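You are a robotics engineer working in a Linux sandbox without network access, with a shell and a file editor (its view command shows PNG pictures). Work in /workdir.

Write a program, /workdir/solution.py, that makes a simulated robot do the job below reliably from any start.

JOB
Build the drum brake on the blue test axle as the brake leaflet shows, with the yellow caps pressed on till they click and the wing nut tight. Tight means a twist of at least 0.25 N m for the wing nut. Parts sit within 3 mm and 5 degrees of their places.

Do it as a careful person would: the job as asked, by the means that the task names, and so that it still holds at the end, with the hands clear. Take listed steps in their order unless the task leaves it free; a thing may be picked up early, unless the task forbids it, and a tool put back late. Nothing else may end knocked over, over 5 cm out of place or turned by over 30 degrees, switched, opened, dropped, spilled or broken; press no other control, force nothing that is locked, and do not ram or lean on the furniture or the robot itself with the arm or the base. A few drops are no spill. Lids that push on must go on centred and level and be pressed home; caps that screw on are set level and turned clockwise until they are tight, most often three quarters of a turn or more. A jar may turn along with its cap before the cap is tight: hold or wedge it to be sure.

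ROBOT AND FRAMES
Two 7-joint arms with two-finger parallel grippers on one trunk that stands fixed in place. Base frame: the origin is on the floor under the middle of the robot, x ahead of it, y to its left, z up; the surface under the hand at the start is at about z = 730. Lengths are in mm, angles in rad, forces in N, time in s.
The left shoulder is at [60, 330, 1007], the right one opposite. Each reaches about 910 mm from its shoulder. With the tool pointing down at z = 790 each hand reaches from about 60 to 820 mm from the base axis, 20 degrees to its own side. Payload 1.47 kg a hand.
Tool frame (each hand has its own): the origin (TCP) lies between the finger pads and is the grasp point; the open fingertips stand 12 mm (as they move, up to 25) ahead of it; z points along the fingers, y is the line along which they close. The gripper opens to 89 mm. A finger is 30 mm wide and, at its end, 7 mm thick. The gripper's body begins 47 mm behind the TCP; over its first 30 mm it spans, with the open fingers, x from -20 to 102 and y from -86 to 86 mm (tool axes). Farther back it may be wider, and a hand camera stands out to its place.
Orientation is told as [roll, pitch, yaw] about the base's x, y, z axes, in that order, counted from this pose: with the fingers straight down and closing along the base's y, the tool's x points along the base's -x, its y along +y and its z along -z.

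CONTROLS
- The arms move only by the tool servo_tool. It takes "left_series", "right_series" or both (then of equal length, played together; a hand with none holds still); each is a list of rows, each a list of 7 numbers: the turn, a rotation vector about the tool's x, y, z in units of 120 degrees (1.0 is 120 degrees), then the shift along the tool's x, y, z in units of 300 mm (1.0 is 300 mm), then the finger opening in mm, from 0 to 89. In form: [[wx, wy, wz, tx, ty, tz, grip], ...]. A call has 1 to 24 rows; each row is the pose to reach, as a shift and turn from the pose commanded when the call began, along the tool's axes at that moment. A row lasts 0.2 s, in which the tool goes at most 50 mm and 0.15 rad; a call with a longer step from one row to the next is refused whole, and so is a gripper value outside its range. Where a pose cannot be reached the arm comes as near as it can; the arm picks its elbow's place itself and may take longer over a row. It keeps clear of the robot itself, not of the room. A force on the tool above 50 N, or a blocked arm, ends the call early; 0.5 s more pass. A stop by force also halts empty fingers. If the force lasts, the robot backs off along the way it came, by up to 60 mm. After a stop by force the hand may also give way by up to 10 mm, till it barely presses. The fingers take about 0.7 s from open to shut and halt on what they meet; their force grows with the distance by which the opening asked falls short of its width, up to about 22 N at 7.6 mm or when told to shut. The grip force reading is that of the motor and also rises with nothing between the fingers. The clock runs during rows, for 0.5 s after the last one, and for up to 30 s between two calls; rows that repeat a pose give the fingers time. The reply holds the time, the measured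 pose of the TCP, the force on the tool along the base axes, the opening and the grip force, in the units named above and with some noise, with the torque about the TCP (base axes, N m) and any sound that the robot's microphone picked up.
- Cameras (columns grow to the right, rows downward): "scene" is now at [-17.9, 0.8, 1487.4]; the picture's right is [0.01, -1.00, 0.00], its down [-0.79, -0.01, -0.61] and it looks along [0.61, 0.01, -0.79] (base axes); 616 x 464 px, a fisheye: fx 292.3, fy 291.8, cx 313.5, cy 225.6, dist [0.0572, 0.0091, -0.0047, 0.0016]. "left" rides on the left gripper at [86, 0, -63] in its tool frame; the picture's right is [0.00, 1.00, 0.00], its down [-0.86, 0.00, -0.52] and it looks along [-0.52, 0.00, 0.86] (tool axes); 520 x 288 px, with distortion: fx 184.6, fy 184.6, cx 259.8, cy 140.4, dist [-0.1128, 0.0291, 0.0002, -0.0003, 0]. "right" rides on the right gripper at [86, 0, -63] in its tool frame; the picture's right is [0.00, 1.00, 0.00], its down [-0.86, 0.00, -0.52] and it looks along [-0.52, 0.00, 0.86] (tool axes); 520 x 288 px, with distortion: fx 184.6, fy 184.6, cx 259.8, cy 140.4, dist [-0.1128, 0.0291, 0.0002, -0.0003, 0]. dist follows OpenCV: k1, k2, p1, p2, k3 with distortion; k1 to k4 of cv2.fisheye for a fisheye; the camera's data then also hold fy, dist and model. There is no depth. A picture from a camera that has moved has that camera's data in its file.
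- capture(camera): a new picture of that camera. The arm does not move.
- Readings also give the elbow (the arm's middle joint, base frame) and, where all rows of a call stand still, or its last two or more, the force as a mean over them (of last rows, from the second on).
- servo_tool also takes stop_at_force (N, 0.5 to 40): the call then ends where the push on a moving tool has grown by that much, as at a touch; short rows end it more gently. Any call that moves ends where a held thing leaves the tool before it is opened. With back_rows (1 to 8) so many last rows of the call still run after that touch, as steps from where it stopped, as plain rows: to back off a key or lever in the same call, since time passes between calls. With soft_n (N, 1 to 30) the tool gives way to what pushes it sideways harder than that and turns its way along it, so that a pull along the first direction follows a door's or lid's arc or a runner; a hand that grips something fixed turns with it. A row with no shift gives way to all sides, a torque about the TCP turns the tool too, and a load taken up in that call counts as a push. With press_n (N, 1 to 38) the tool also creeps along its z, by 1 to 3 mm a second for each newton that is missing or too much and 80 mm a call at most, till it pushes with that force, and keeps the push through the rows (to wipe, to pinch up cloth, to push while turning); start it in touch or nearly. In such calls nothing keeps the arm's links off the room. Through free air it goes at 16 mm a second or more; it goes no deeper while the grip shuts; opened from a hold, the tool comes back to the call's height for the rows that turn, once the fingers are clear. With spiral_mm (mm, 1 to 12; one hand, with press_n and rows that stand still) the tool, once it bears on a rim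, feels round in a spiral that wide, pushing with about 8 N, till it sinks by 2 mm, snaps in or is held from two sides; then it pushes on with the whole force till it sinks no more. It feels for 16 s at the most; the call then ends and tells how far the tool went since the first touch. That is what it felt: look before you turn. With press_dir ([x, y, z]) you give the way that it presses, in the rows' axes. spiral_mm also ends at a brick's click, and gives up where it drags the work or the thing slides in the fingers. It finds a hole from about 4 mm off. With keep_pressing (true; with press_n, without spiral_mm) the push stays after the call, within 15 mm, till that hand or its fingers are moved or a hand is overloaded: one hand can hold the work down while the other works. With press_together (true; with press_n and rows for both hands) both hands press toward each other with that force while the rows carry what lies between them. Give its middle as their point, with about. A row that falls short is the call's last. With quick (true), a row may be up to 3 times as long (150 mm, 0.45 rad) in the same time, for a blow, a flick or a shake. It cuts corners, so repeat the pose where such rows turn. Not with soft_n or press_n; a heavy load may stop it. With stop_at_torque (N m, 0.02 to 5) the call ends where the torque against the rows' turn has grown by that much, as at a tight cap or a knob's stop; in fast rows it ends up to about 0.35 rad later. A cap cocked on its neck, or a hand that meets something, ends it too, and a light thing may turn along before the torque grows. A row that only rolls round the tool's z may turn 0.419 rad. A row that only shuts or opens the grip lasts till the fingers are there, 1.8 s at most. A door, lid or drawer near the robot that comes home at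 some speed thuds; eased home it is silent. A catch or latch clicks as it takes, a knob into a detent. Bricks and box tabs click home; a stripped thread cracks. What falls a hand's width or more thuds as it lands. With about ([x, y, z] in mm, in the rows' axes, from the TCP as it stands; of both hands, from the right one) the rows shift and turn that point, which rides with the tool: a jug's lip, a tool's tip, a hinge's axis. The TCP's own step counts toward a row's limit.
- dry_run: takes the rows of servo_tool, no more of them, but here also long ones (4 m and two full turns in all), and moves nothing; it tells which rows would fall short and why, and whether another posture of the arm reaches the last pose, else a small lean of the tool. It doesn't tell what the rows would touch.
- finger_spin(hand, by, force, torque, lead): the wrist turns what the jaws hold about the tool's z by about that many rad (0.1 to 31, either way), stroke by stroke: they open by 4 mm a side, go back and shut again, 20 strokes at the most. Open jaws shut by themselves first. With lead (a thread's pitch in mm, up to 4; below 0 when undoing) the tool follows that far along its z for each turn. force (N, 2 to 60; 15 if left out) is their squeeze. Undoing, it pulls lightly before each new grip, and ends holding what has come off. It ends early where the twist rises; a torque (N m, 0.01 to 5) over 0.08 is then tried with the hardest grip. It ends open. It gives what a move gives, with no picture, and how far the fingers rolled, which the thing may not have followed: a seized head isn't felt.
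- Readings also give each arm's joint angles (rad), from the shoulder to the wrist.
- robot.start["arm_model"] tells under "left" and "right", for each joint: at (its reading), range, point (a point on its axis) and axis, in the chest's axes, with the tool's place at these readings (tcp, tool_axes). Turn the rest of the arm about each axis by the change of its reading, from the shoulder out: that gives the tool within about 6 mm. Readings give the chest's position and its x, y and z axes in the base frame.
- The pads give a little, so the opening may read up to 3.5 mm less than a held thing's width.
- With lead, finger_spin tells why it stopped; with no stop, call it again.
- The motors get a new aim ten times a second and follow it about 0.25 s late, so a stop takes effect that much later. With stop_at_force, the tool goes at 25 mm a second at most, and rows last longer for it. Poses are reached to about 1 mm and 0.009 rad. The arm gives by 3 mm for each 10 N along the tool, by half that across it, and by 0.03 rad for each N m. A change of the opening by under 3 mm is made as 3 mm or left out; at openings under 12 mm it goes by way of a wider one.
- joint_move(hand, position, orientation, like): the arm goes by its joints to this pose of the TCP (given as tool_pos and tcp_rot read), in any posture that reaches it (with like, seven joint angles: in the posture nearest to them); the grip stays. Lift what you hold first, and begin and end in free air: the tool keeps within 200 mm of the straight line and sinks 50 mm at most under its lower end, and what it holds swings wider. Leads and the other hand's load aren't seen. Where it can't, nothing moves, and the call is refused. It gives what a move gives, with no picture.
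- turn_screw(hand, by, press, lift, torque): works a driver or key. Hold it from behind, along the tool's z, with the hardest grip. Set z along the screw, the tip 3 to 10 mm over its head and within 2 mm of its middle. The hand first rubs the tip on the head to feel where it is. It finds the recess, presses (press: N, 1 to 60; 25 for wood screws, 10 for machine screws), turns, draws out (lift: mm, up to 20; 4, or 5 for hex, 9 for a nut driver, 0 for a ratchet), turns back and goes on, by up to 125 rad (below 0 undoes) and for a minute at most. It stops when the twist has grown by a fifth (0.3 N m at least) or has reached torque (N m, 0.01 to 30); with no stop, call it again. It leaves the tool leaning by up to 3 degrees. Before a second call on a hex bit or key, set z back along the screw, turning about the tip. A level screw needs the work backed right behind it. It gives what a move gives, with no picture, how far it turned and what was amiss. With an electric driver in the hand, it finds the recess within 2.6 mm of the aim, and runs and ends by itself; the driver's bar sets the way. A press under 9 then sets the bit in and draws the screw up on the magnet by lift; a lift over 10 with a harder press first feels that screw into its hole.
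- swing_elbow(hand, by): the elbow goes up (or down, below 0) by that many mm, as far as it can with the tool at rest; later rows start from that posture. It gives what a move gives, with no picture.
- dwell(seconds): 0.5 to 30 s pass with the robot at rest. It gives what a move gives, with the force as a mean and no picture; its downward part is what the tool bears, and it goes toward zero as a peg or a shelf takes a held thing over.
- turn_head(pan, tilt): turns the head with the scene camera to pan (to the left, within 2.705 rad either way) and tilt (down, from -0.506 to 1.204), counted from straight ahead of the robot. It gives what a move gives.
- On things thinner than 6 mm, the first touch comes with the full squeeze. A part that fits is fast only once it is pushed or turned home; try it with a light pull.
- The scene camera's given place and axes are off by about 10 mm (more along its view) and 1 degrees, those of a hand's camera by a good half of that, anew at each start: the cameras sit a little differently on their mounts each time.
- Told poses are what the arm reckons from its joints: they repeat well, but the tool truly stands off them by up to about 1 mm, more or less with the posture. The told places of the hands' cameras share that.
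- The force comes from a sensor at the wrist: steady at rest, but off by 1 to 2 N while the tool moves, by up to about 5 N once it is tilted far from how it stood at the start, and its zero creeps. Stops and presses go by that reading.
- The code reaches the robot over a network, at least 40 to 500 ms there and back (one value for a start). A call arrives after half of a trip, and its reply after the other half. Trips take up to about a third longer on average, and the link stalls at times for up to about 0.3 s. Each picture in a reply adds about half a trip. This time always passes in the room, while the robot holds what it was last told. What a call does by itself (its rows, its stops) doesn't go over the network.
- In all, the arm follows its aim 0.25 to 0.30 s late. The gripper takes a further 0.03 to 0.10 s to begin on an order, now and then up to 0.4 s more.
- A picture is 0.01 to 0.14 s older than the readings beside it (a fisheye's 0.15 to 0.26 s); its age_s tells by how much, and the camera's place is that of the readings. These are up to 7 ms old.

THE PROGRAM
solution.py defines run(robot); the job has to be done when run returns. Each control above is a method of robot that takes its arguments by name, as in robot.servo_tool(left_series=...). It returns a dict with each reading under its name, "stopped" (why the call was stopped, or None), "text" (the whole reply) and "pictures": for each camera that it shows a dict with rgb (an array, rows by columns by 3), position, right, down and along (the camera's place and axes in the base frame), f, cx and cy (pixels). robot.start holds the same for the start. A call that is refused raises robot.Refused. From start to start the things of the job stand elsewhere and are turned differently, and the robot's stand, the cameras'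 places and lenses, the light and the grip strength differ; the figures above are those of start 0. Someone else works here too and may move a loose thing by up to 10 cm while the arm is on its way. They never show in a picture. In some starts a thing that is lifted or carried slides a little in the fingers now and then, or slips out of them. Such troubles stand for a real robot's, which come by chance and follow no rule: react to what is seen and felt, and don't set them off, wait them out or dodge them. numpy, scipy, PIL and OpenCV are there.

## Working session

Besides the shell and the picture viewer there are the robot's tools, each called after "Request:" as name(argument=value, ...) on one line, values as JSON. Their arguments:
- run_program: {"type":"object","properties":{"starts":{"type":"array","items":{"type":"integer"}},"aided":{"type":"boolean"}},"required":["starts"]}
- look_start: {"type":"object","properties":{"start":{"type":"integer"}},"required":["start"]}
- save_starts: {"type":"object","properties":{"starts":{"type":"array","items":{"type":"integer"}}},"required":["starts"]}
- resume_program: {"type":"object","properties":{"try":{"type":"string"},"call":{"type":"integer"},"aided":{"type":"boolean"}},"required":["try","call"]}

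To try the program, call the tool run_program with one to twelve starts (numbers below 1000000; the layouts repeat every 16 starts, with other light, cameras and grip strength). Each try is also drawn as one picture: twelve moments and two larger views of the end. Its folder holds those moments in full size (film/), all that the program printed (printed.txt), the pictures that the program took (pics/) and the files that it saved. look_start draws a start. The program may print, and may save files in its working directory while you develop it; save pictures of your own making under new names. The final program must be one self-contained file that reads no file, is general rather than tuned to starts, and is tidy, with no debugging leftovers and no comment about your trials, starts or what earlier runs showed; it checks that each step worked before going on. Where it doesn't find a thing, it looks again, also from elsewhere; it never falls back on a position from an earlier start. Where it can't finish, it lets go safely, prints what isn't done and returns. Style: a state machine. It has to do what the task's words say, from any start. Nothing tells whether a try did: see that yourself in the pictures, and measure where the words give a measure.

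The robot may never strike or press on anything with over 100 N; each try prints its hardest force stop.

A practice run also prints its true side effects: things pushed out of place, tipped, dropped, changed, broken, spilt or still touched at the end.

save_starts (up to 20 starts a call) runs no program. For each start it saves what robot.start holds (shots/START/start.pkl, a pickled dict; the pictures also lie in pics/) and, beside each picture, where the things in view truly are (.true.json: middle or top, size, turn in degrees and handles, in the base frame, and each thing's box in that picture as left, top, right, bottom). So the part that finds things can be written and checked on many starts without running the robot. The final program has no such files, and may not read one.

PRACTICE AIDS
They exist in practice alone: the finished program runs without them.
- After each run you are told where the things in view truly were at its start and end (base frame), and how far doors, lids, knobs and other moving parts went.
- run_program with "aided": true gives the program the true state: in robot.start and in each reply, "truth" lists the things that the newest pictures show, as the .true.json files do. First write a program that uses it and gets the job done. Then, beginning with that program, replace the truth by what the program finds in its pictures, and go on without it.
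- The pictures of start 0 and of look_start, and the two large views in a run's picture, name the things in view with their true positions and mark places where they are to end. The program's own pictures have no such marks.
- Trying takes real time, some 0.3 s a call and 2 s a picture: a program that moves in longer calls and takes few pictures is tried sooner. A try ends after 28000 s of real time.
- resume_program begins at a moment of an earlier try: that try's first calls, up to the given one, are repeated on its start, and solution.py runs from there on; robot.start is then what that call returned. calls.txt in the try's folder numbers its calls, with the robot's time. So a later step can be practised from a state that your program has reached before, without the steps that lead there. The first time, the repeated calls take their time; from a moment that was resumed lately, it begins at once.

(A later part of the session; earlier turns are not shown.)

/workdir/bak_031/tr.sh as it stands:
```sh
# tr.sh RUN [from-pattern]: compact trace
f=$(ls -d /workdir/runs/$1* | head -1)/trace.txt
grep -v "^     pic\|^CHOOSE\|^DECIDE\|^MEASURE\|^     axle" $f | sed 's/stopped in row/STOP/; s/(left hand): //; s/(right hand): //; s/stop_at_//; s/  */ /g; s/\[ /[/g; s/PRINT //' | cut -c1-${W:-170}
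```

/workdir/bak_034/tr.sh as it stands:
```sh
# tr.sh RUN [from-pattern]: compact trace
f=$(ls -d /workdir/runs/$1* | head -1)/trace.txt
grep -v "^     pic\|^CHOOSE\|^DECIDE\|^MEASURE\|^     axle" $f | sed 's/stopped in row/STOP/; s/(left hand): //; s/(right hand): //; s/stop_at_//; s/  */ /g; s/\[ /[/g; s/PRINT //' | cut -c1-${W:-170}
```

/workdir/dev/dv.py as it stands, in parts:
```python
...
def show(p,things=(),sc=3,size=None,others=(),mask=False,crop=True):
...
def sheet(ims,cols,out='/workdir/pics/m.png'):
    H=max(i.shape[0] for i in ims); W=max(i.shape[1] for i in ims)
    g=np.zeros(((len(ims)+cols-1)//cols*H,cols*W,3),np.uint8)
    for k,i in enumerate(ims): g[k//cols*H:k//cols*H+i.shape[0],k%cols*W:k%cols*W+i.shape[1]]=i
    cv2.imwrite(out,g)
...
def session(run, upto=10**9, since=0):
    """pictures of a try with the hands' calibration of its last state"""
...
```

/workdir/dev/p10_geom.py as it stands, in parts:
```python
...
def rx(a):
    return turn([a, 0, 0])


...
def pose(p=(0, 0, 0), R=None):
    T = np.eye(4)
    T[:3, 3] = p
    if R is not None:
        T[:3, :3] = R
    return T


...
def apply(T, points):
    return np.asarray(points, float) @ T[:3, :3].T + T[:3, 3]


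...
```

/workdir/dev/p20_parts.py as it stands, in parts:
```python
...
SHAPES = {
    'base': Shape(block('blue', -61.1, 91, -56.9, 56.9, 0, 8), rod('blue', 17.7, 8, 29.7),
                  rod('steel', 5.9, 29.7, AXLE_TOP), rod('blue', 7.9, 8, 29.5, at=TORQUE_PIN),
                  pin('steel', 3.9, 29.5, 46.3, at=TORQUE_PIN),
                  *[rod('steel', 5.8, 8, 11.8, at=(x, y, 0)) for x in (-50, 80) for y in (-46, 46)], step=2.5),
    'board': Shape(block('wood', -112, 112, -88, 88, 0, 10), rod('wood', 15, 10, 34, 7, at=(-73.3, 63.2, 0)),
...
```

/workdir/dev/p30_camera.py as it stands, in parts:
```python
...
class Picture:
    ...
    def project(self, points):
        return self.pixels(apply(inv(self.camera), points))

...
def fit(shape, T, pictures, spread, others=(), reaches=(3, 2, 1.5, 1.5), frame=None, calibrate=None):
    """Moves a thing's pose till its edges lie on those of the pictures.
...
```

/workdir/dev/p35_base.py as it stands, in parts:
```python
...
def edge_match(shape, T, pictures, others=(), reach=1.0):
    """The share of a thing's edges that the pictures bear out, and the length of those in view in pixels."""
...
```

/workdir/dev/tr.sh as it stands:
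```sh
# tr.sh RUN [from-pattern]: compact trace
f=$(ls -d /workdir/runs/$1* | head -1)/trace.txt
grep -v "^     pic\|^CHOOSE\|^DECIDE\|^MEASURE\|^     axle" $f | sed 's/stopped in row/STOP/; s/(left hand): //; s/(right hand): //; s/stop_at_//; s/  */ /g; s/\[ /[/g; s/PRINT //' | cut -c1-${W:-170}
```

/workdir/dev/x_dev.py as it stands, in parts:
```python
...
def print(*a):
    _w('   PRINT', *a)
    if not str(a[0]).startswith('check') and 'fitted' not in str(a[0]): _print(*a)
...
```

```bash
cd /workdir/dev && for f in /workdir/runs/03[2-6]_*/trace.txt; do awk -v f=$(basename $(dirname $f)) '/^DROP_ON/{d=1;next} d&&/check tamp/{t=$4} d&&/near spring/{n=$8} d&&/^(CHECK|DECIDE|SEARCH|RECOVER|LOSE)/{printf "%s:%s(%.1f,%s) ", f, $1, t, n; d=0} END{print ""}' $f; done | sed 's/0[0-9]*_start//g; s/:CHECK//g' | tr '\n' ' '; echo; W=200 sh tr.sh 036_start324 | awk '/^PICK #568/{f=1} f' | head -32 | cut -c1-170; cat > t25.py <<'E'
from dv import *
S,H,P,g=session('036_start324',620,587)
print([p.number for p in P])
a=[s for s in S if s['state']=='make_room'][0]; A=a['axle']; ims=[]
for p in P[:6]:
    c=p.project(apply(A,[0,10,50])).astype(int); lo=np.clip(c-[75,65],0,p.size-[150,130])
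    ims.append(cv2.resize(p.raw[lo[1]:lo[1]+130,lo[0]:lo[0]+150,::-1],None,fx=2.9,fy=2.9,interpolation=cv2.INTER_CUBIC))
sheet(ims,3)
E
timeout 100 python3 t25.py
```

```text
                 306(0.4,0.7) 306(0.9,1.8)  307(1.0,1.5) 307(0.7,1.2)  308(1.1,0.6) 308(1.3,1.2)  311(1.5,0.9) 311(0.0,0.9)  312(0.8,2.1) 312(0.7,1.2)  313(-0.8,2.2)  314(0.9,1.3) 314(0.9,1.3)  315(0.9,0.7) 315(2.6,1.1)  322(0.9,1.1) 322(0.6,1.6)  324(0.6,1.3) 324:DECIDE(0.6,6.7)   328(1.0,0.8) 328(0.6,1.9)  329(0.2,1.6) 329(0.2,1.0)   333(0.6,0.5) 333(0.3,1.2)  335(0.4,0.8) 335(0.7,2.1)  
PICK #568 t860 cpu82 spring [0.26 0.82 0.41]
 held w 79.2 grasp err [0.47 -0.06 -0.63 -0. -0. -0.01]
EXTRACT #587 t884 cpu82 spring 
INSERT #587 t884 cpu82 spring 
 #589 {} 16 [0.1 22.1 137.3] F [0.4 -0.2 -0.1] M [30. 50. -10.] w 78.5 
 check held spring [0.56 321.9 ] 0 [0.6 0.49 0.37 0.62 0.57] [0.01 -0.12 -0.16 -0.01 0.08 0.01]
DROP_ON #590 t889 cpu82 spring 
 #591 {} 6 [-0. 22.6 76.9] F [0.5 -0.3 -0.2] M [50. 60. -10.] w 78.5 
 #592 {} 2 [-0.2 23. 73.8] F [-0.4 0.7 2.1] M [-110. -70. 10.] w 78.5 
 #593 {} 2 [-0.2 23.1 73.5] F [-1. 0.4 3.9] M [-180. -70. -20.] w 78.5 
 #594 {} 2 [-0.2 23. 73.5] F [0.2 0.6 5. ] M [-220. -70. 30.] w 78.5 
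 #595 {} 2 [-0.2 23.1 73.3] F [-0.1 0.4 6. ] M [-270. -80. 20.] w 78.5 
 #596 {} 3 [-0.2 22.9 73.5] F [0. -0.4 -5.4] M [270. 80. -20.] w 88.8 
 #597 {} 2 [0.7 22.7 73.5] F [-0.3 -0.2 -6. ] M [250. 30. -20.] w 88.8 
 #598 {} 1 [0.1 22.3 88.3] F [-0.1 0. -5.7] M [230. 60. -20.] w 88.8 
 #599 {} 2 [0.6 14.5 90.1] F [0.1 -0.1 -5.8] M [210. 90. -20.] w 36.5 
 #600 {} 2 [-0.4 14.4 93.7] F [0. -0.1 -5.8] M [230. 80. -20.] w 36.5 
 #601 {'force': 4} 14 [-0.5 15.5 79.6] F [-1.3 -0.2 3.3] M [-100. -40. -20.] w 36.5 
 check tamp 0.5860937338932217 [-1.3 -0.2 3.3]
 #602 {} 5 [-0.2 15.4 146.6] F [0.1 -0.2 -0.4] M [40. -10. 0.] w 36.5 
INSPECT #602 t909 cpu82 spring 
 near spring score 1730 match 0.75 moved 6.7 [625.7 1.1 780.5][-0. 0. -92.]
MAKE_ROOM #611 t923 cpu91 spring 
INSPECT #611 t923 cpu91 spring 
 near spring score 1735 match 0.74 moved 1.0 [625.9 1.3 781.1][-0. -0. -91.3]
MAKE_ROOM #620 t944 cpu98 spring 
TAKE_BACK #620 t944 cpu98 
 taking back: spring
INSPECT #620 t944 cpu98 spring 
 near spring score 1436 match 0.74 moved 0.5 [588.1 2.1 780.2][-0. -0. -91.3]
MAKE_ROOM #629 t963 cpu103 spring 
INSPECT #629 t963 cpu103 spring 
[590, 605, 608, 611, 614, 617, 620]
```

View /workdir/pics/m.png

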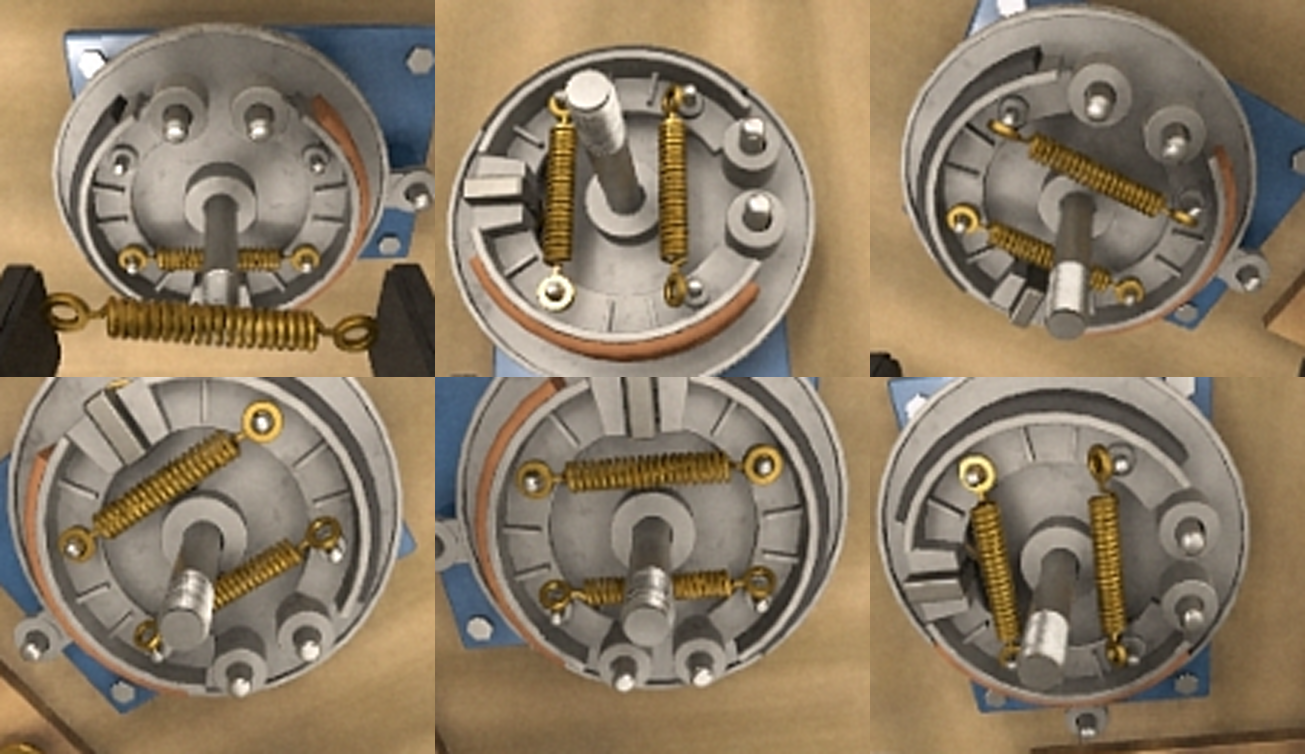

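```bash
cd /workdir/dev && W=190 sh tr.sh 036_start324 | grep -v "^ cloud\|swing_elbow\|joint_move\|^EXTRACT" | cut -c1-150 | awk '/^PICK #917/{f=1} f' | grep -v "^INSPECT\|^MAKE_ROOM\|near spring" | head -60; for f in /workdir/runs/03[56]_*/trace.txt; do awk '/^DROP_ON/{d=1;next} d&&/w 8[5-9]/{d=0; print l} d{l=l0; sub(/.*F /,""); sub(/M.*/,""); l=$0}' $f; done | tr '\n' ' '; grep -h "check held spring" /workdir/runs/03[56]_*/trace.txt | cut -c27-130 | head -40; cat > t25.py <<'E'
from dv import *
S,H,P,g=session('036_start324',590,548)
print([p.number for p in P])
a=[s for s in S if s['state']=='pick' and s['call']==568][0]; T=a['parts'][a['part']][1]; ims=[]
V=P[:3]+P[6:9]
for p in V: ims.append(show(p,[(SHAPES['spring'],T)],size=(420,300)))
sheet(ims,3)
for r in np.arange(-1,1.01,0.2): print('%.1f'%r,[round(edge_match(SHAPES['spring'],fit(SHAPES['spring'],T@pose(R=rx(r)),W,[2,2,1,1e-3,1e-3,0.03]),W)[0],3) for W in (P[:3],P[6:9])])
E
timeout 100 python3 t25.py
```

```text
PICK #917 t1495 cpu203 cam [0.58 0.6 -0.04]
 held w 7.9 grasp err [0.74 0. -0.85 0. 0. 0. ]
 #936 {'force': 12} 10 [1.1 -44.3 73.6] F [-0.6 0.1 -0.5] M [-10. -60. -30.] w 7.9 STOP 4 the force 
SET_DOWN #937 t1524 cpu203 cam 
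 #939 {} 10 [47.3 -120.4 65.9] F [0. 0.3 -0.6] M [-50. 0. 0.] w 7.9 
 check held cam [0.51 75.07] 0 [0.86 0.9 0.41 0.54 0.63] [0.02 -0.31 0.83 0.01 0.04 0. ]
 #941 {} 2 [47.3 -120.4 66. ] F [0. 0.4 -0.7] M [-70. 10. 0.] w 7.9 
 #942 {'force': 5} 4 [47.2 -120.3 58.4] F [0.1 -0.3 0.5] M [30. 0. 0.] w 7.9 
 #943 {'force': 3.5} 8 [47. -120.2 55.9] F [0.1 -0.5 1.2] M [50. 10. -10.] w 7.9 STOP 6 the force 
 #944 {} 1 [47.1 -120.2 56.9] F [0.2 -0.4 0.4] M [60. 20. -10.] w 7.9 
 #945 {} 3 [47. -120.1 57. ] F [0.1 -0.4 0.9] M [60. 10. 0.] w 17.3 
 #946 {} 2 [47.3 -120.3 60.5] F [0.2 -0.6 0.6] M [80. 20. 0.] w 17.3 
 #947 {} 2 [47.6 -120.3 87. ] F [0. -0.6 0.5] M [90. -10. 0.] w 17.3 
TAKE_BACK #965 t1569 cpu207 
 taking back: plate
 near plate score 34224 match 0.88 moved 1.5 [608.5 1.1 759.9][-0. 0. -90.2]
 plan left cost 3.63 w 27.6 open 36.6 37.6 fall 0.0 tool [-2.3 -5.5 33.9][0. 0. -112.5] goal [499.9 294.5 730. ][-0. 0. -60.2]
PICK #975 t1588 cpu212 plate [0.88 0.7 -0.53]
 held w 25.9 grasp err [-0.08 -0.02 -0.05 -0. -0. -0. ]
 #997 {'force': 14} 21 [-3.5 -6.2 96.2] F [-0.1 0.2 -0.5] M [-30. -10. -10.] w 15.1 STOP 9 the held t 
LOSE #997 t1628 cpu213 plate 
 the plate slipped out
SEARCH #998 t1630 cpu213 plate 
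 near plate score 32733 match 0.82 moved 0.2 [609.2 1.2 760.7][0. 0. -89.9]
 plan left cost 3.38 w 27.6 open 36.6 37.6 fall 0.0 tool [-2.3 -5.5 33.9][0. 0. -112.5] goal [499.8 294.5 730. ][-0. 0. -59.9]
PICK #1019 t1666 cpu222 plate [0.59 0.65 -0.06]
 held w 25.9 grasp err [-0.44 0.04 -0.27 0. 0. 0. ]
SET_DOWN #1037 t1700 cpu222 plate 
 #1039 {} 19 [-293.2 -115.5 46.5] F [0.1 -0.1 -2.7] M [10. 40. 0.] w 25.7 
 check held plate [0.77 2341.59] 0 [0.81 0.62 0.4 0.48 0.51 0.67 0.69 0.67 0.67] [0.24 -0.2 -0.11 0. 0. -0. ]
 #1041 {} 2 [-293.2 -115.4 46.5] F [0. -0.2 -2.8] M [20. 30. 0.] w 25.7 
 #1042 {'force': 5} 4 [-293.4 -115.6 37.8] F [0.1 -0.1 0.1] M [20. 10. 0.] w 25.7 
 #1043 {'force': 3.5} 8 [-293.1 -115. 34. ] F [-0.2 -0.1 0.5] M [0. -30. -20.] w 25.7 STOP 7 the force 
 #1044 {} 1 [-293.1 -114.8 34. ] F [0. -0.2 0.2] M [30. 0. -10.] w 25.7 
 #1045 {} 3 [-293. -115. 34.5] F [0.3 -0.2 2.7] M [40. 10. 0.] w 37.7 
 #1046 {} 1 [-293. -115.6 38.5] F [0.1 0.2 2.4] M [-30. -10. -10.] w 37.7 
 #1047 {} 1 [-293.1 -116.1 55.2] F [0. 0. 2.5] M [10. -30. 0.] w 37.7 
SEARCH #1057 t1731 cpu225 spring 
 check axle search spring None
SEARCH #1082 t1770 cpu241 spring 
AUDIT #1094 t1807 cpu242 spring 
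SEARCH #1094 t1807 cpu243 spring 
SEARCH #1110 t1830 cpu244 spring 
SEARCH #1119 t1840 cpu246 spring 
 near plate score 40085 match 0.77 moved 1.3 [500.5 295.4 730.5][0. -0. -59.8]
 plan left cost 11.37 w 27.6 open 31.6 37.6 fall 0.0 tool [-2.6 -1.1 34.5][0. 22.5 -157.5] goal [834.5 541.1 730. ][-0. 0. 0.2]
PICK #1228 t2000 cpu274 plate [-0.36 0.05 0.46]
 held w 25.9 grasp err [0.16 -0.04 0.89 -0. -0. -0. ]
SET_DOWN #1245 t2028 cpu274 plate 
 #1247 {} 24 [-538.3 222.2 96.9] F [0.5 0. -2.8] M [-30. 80. 10.] w 25.9 
 #1248 {} 5 [-538.4 222.6 61.2] F [-0.1 -0.1 -2.7] M [-30. 0. 0.] w 25.9 
 check held plate [0.63 1918.68] 0 [0.76 0.64 0.48 0.7 0.45 0.49 0.61 0.57 0.53] [0.54 -0.57 -0.08 0. 0.01 0. ]
 #1250 {} 2 [-538.4 222.6 61.4] F [0.1 -0.1 -2.6] M [-10. 20. 10.] w 25.9 
 #1251 {'force': 5} 7 [-538.5 222.5 39.7] F [-0.1 0. 0. ] M [-40. 0. -10.] w 25.7 
 #1252 {'force': 3.5} 8 [-538.3 222.3 36.1] F [0.2 0.1 0.1] M [-10. 30. 10.] w 25.9 STOP 7 the force 
 #1253 {} 1 [-538.4 222.6 37. ] F [-0.1 0. -0.1] M [-30. 10. -10.] w 25.9 
 #1254 {} 3 [-538.6 222.5 37.8] F [0.1 0. 2.8] M [0. 10. 20.] w 37.7 
 #1255 {} 2 [-537.9 220.9 41. ] F [0.1 -0.1 2.5] M [30. -10. 20.] w 37.7 
 #1256 {} 2 [-538.6 220.8 76.6] F [-0.3 -0.1 2.4] M [20. -40. 20.] w 37.7 
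 near plate score 41596 match 0.76 moved 2.5 [835.3 542.5 729.7][-0. 0. -0.1]
[0.1 0.3 0.2]  [-0.2 -1.   6.6]  [0.7 0.2 2.7]  [ 0.1 -0.1  0.4]  [ 0.3 -0.6  2.6]  [-0.2  0.6  5.1]  [-1.7 -1.2  8.1]  [0.  0.1 0.4]  [0.2 1.  2.9]  [1.2 0.  3. ]  [-0.2 -0.2  0.2]  [ 0.9 -0.7  2.8]  [-0.6 -0.8  1.7]  [-0.3 -1.   4.5]  [ 2.5 -0.3  8.2]  [-0.1 -0.1  0.2]  [-0.1 -0.4  1.4]  [0.  0.3 0.7]  [-0.1  0.4  6. ]  [-0.2 -0.3  0.6]  [-1.1 -0.3  2.9]  [-0.2  0.4  1.4]  [-0.4  0.2  2.6]  [-0.4 -2.   5.1]  [0.  0.3 2.9]  [-0.9  0.8  2.7]  [-1.2  0.6  5.7]   [  0.7  362.63] 0 [0.77 0.41 0.37 0.74 0.74] [ 0.01 -0.09 -0.01  0.01  0.05 -0.01]
 [  0.67 359.41] 0 [0.82 0.45 0.5  0.8  0.76] [-0.03  0.38 -0.64  0.01  0.03 -0.01]
 [  0.56 249.23] 0 [0.58 0.49 0.38 0.43 0.38] [-0.01 -0.03  0.19 -0.   -0.01  0.  ]
 [  0.75 373.09] 0 [0.85 0.52 0.34 0.84 0.76] [-0.1   0.26 -0.27 -0.01  0.03  0.  ]
 [  0.68 379.43] 0 [0.77 0.37 0.31 0.71 0.7 ] [-0.01  0.35  0.28 -0.01  0.01  0.  ]
 [  0.61 357.5 ] 0 [0.64 0.46 0.28 0.38 0.34] [-0.05 -0.18 -0.01  0.   -0.01  0.  ]
 [  0.6  374.85] 0 [0.81 0.41 0.19 0.72 0.72] [-0.06  0.02 -0.64 -0.01  0.01  0.01]
 [  0.68 369.39] 0 [0.76 0.58 0.34 0.75 0.73] [ 0.04  0.02  0.42 -0.    0.04  0.  ]
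 [  0.64 273.48] 0 [0.71 0.49 0.44 0.51 0.39] [-0.03  0.36 -0.29  0.   -0.01  0.  ]
 [  0.44 334.54] 0 [0.47 0.38 0.4  0.4  0.34] [-0.01 -0.07 -0.24 -0.    0.02 -0.  ]
 [  0.63 262.53] 0 [0.65 0.45 0.37 0.53 0.41] [-0.03  0.09 -0.31  0.    0.   -0.  ]
 [  0.53 406.74] 0 [0.75 0.38 0.36 0.74 0.8 ] [-0.35  0.07 -0.79  0.01 -0.1  -0.01]
 [  0.73 365.84] 0 [0.89 0.52 0.37 0.83 0.81] [-0.09 -0.08 -0.27  0.01  0.01 -0.01]
 [  0.71 370.01] 0 [0.91 0.46 0.37 0.85 0.82] [-0.02  0.   -0.53  0.01  0.03 -0.01]
 [  0.84 367.84] 0 [0.86 0.51 0.4  0.86 0.87] [-0.05 -0.09  0.12 -0.01  0.02  0.  ]
 [  0.78 351.19] 0 [0.83 0.46 0.29 0.83 0.82] [-0.06  0.2  -0.25  0.    0.01 -0.  ]
 [  0.47 346.42] 0 [0.5  0.37 0.32 0.29 0.26] [ 0.01 -0.22  0.25  0.   -0.01  0.  ]
 [  0.44 400.91] 0 [0.82 0.34 0.27 0.81 0.7 ] [-0.06 -0.16 -0.78  0.01  0.03 -0.  ]
 [  0.4  403.34] 0 [0.77 0.39 0.31 0.75 0.75] [-0.   -0.37 -0.82 -0.    0.03  0.  ]
 [  0.61 320.41] 0 [0.65 0.48 0.31 0.43 0.38] [-0.03  0.09 -0.17 -0.   -0.01  0.  ]
 [  0.71 384.43] 0 [0.85 0.56 0.36 0.73 0.82] [-0.21  0.42  0.15 -0.01  0.    0.  ]
 [  0.63 394.38] 3 [0.67 0.42 0.36 0.76 0.72] [-0.12  0.03 -0.56 -0.01  0.18  0.  ]
 [  0.79 370.34] 0 [0.83 0.43 0.24 0.83 0.82] [ 0.07 -0.   -0.01 -0.01  0.02  0.  ]
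 [  0.6  359.85] 0 [0.79 0.36 0.29 0.75 0.73] [-0.07  0.04 -0.91  0.01  0.01 -0.01]
 [  0.58 359.59] 0 [0.62 0.51 0.38 0.43 0.42] [ 0.02 -0.2   0.35  0.   -0.   -0.  ]
 [  0.35 354.39] 0 [0.78 0.32 0.25 0.75 0.73] [-0.09 -0.43 -1.7   0.01 -0.04 -0.01]
 [  0.56 321.9 ] 0 [0.6  0.49 0.37 0.62 0.57] [ 0.01 -0.12 -0.16 -0.01  0.08  0.01]
 [  0.74 351.05] 0 [0.83 0.47 0.41 0.82 0.83] [-0.47 -0.17 -0.12  0.    0.02 -0.  ]
 [  0.49 342.73] 0 [0.58 0.42 0.38 0.41 0.34] [ 0.02  0.26 -0.36 -0.   -0.02  0.01]
 [  0.66 374.17] 0 [0.74 0.46 0.32 0.7  0.7 ] [-0.09 -0.31 -0.18  0.01  0.01 -0.01]
 [  0.61 373.1 ] 0 [0.73 0.46 0.28 0.73 0.7 ] [ 0.02  0.18  0.   -0.01  0.01  0.01]
 [  0.53 270.58] 0 [0.55 0.43 0.41 0.55 0.39] [-0.03  0.18 -0.31  0.    0.01  0.  ]
 [  0.49 370.15] 0 [0.91 0.46 0.28 0.88 0.86] [-0.21 -0.33 -1.16  0.01 -0.01 -0.01]
 [  0.58 379.25] 0 [0.82 0.45 0.31 0.81 0.8 ] [-0.14 -0.2  -0.59  0.   -0.01 -0.01]
 [  0.75 376.37] 0 [0.84 0.53 0.39 0.85 0.77] [ 0.   -0.27 -0.29  0.01  0.02 -0.  ]
 [  0.78 329.94] 0 [0.82 0.8  0.75 0.64 0.77] [-0.4   0.13  0.58 -0.   -0.02  0.  ]
 [  0.59 386.39] 0 [0.87 0.42 0.35 0.87 0.81] [-0.09  0.09 -0.71  0.   -0.01 -0.01]
 [  0.65 371.3 ] 0 [0.76 0.43 0.4  0.75 0.68] [ 0.03 -0.07  0.09 -0.01  0.03  0.01]
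 [  0.45 376.38] 0 [0.69 0.4  0.46 0.38 0.42] [-0.28  0.33  0.2  -0.    0.    0.01]
 [  0.68 375.42] 0 [0.91 0.52 0.3  0.84 0.84] [-0.04 -0.05 -0.42  0.01 -0.01 -0.01]
[548, 551, 554, 557, 560, 564, 567, 571, 574, 577, 590]
-1.0 [np.float64(0.697), np.float64(0.819)]
-0.8 [np.float64(0.75), np.float64(0.832)]
-0.6 [np.float64(0.79), np.float64(0.862)]
-0.4 [np.float64(0.806), np.float64(0.877)]
-0.2 [np.float64(0.832), np.float64(0.883)]
-0.0 [np.float64(0.835), np.float64(0.886)]
0.2 [np.float64(0.827), np.float64(0.873)]
0.4 [np.float64(0.804), np.float64(0.847)]
0.6 [np.float64(0.796), np.float64(0.803)]
0.8 [np.float64(0.784), np.float64(0.784)]
1.0 [np.float64(0.76), np.float64(0.745)]
```

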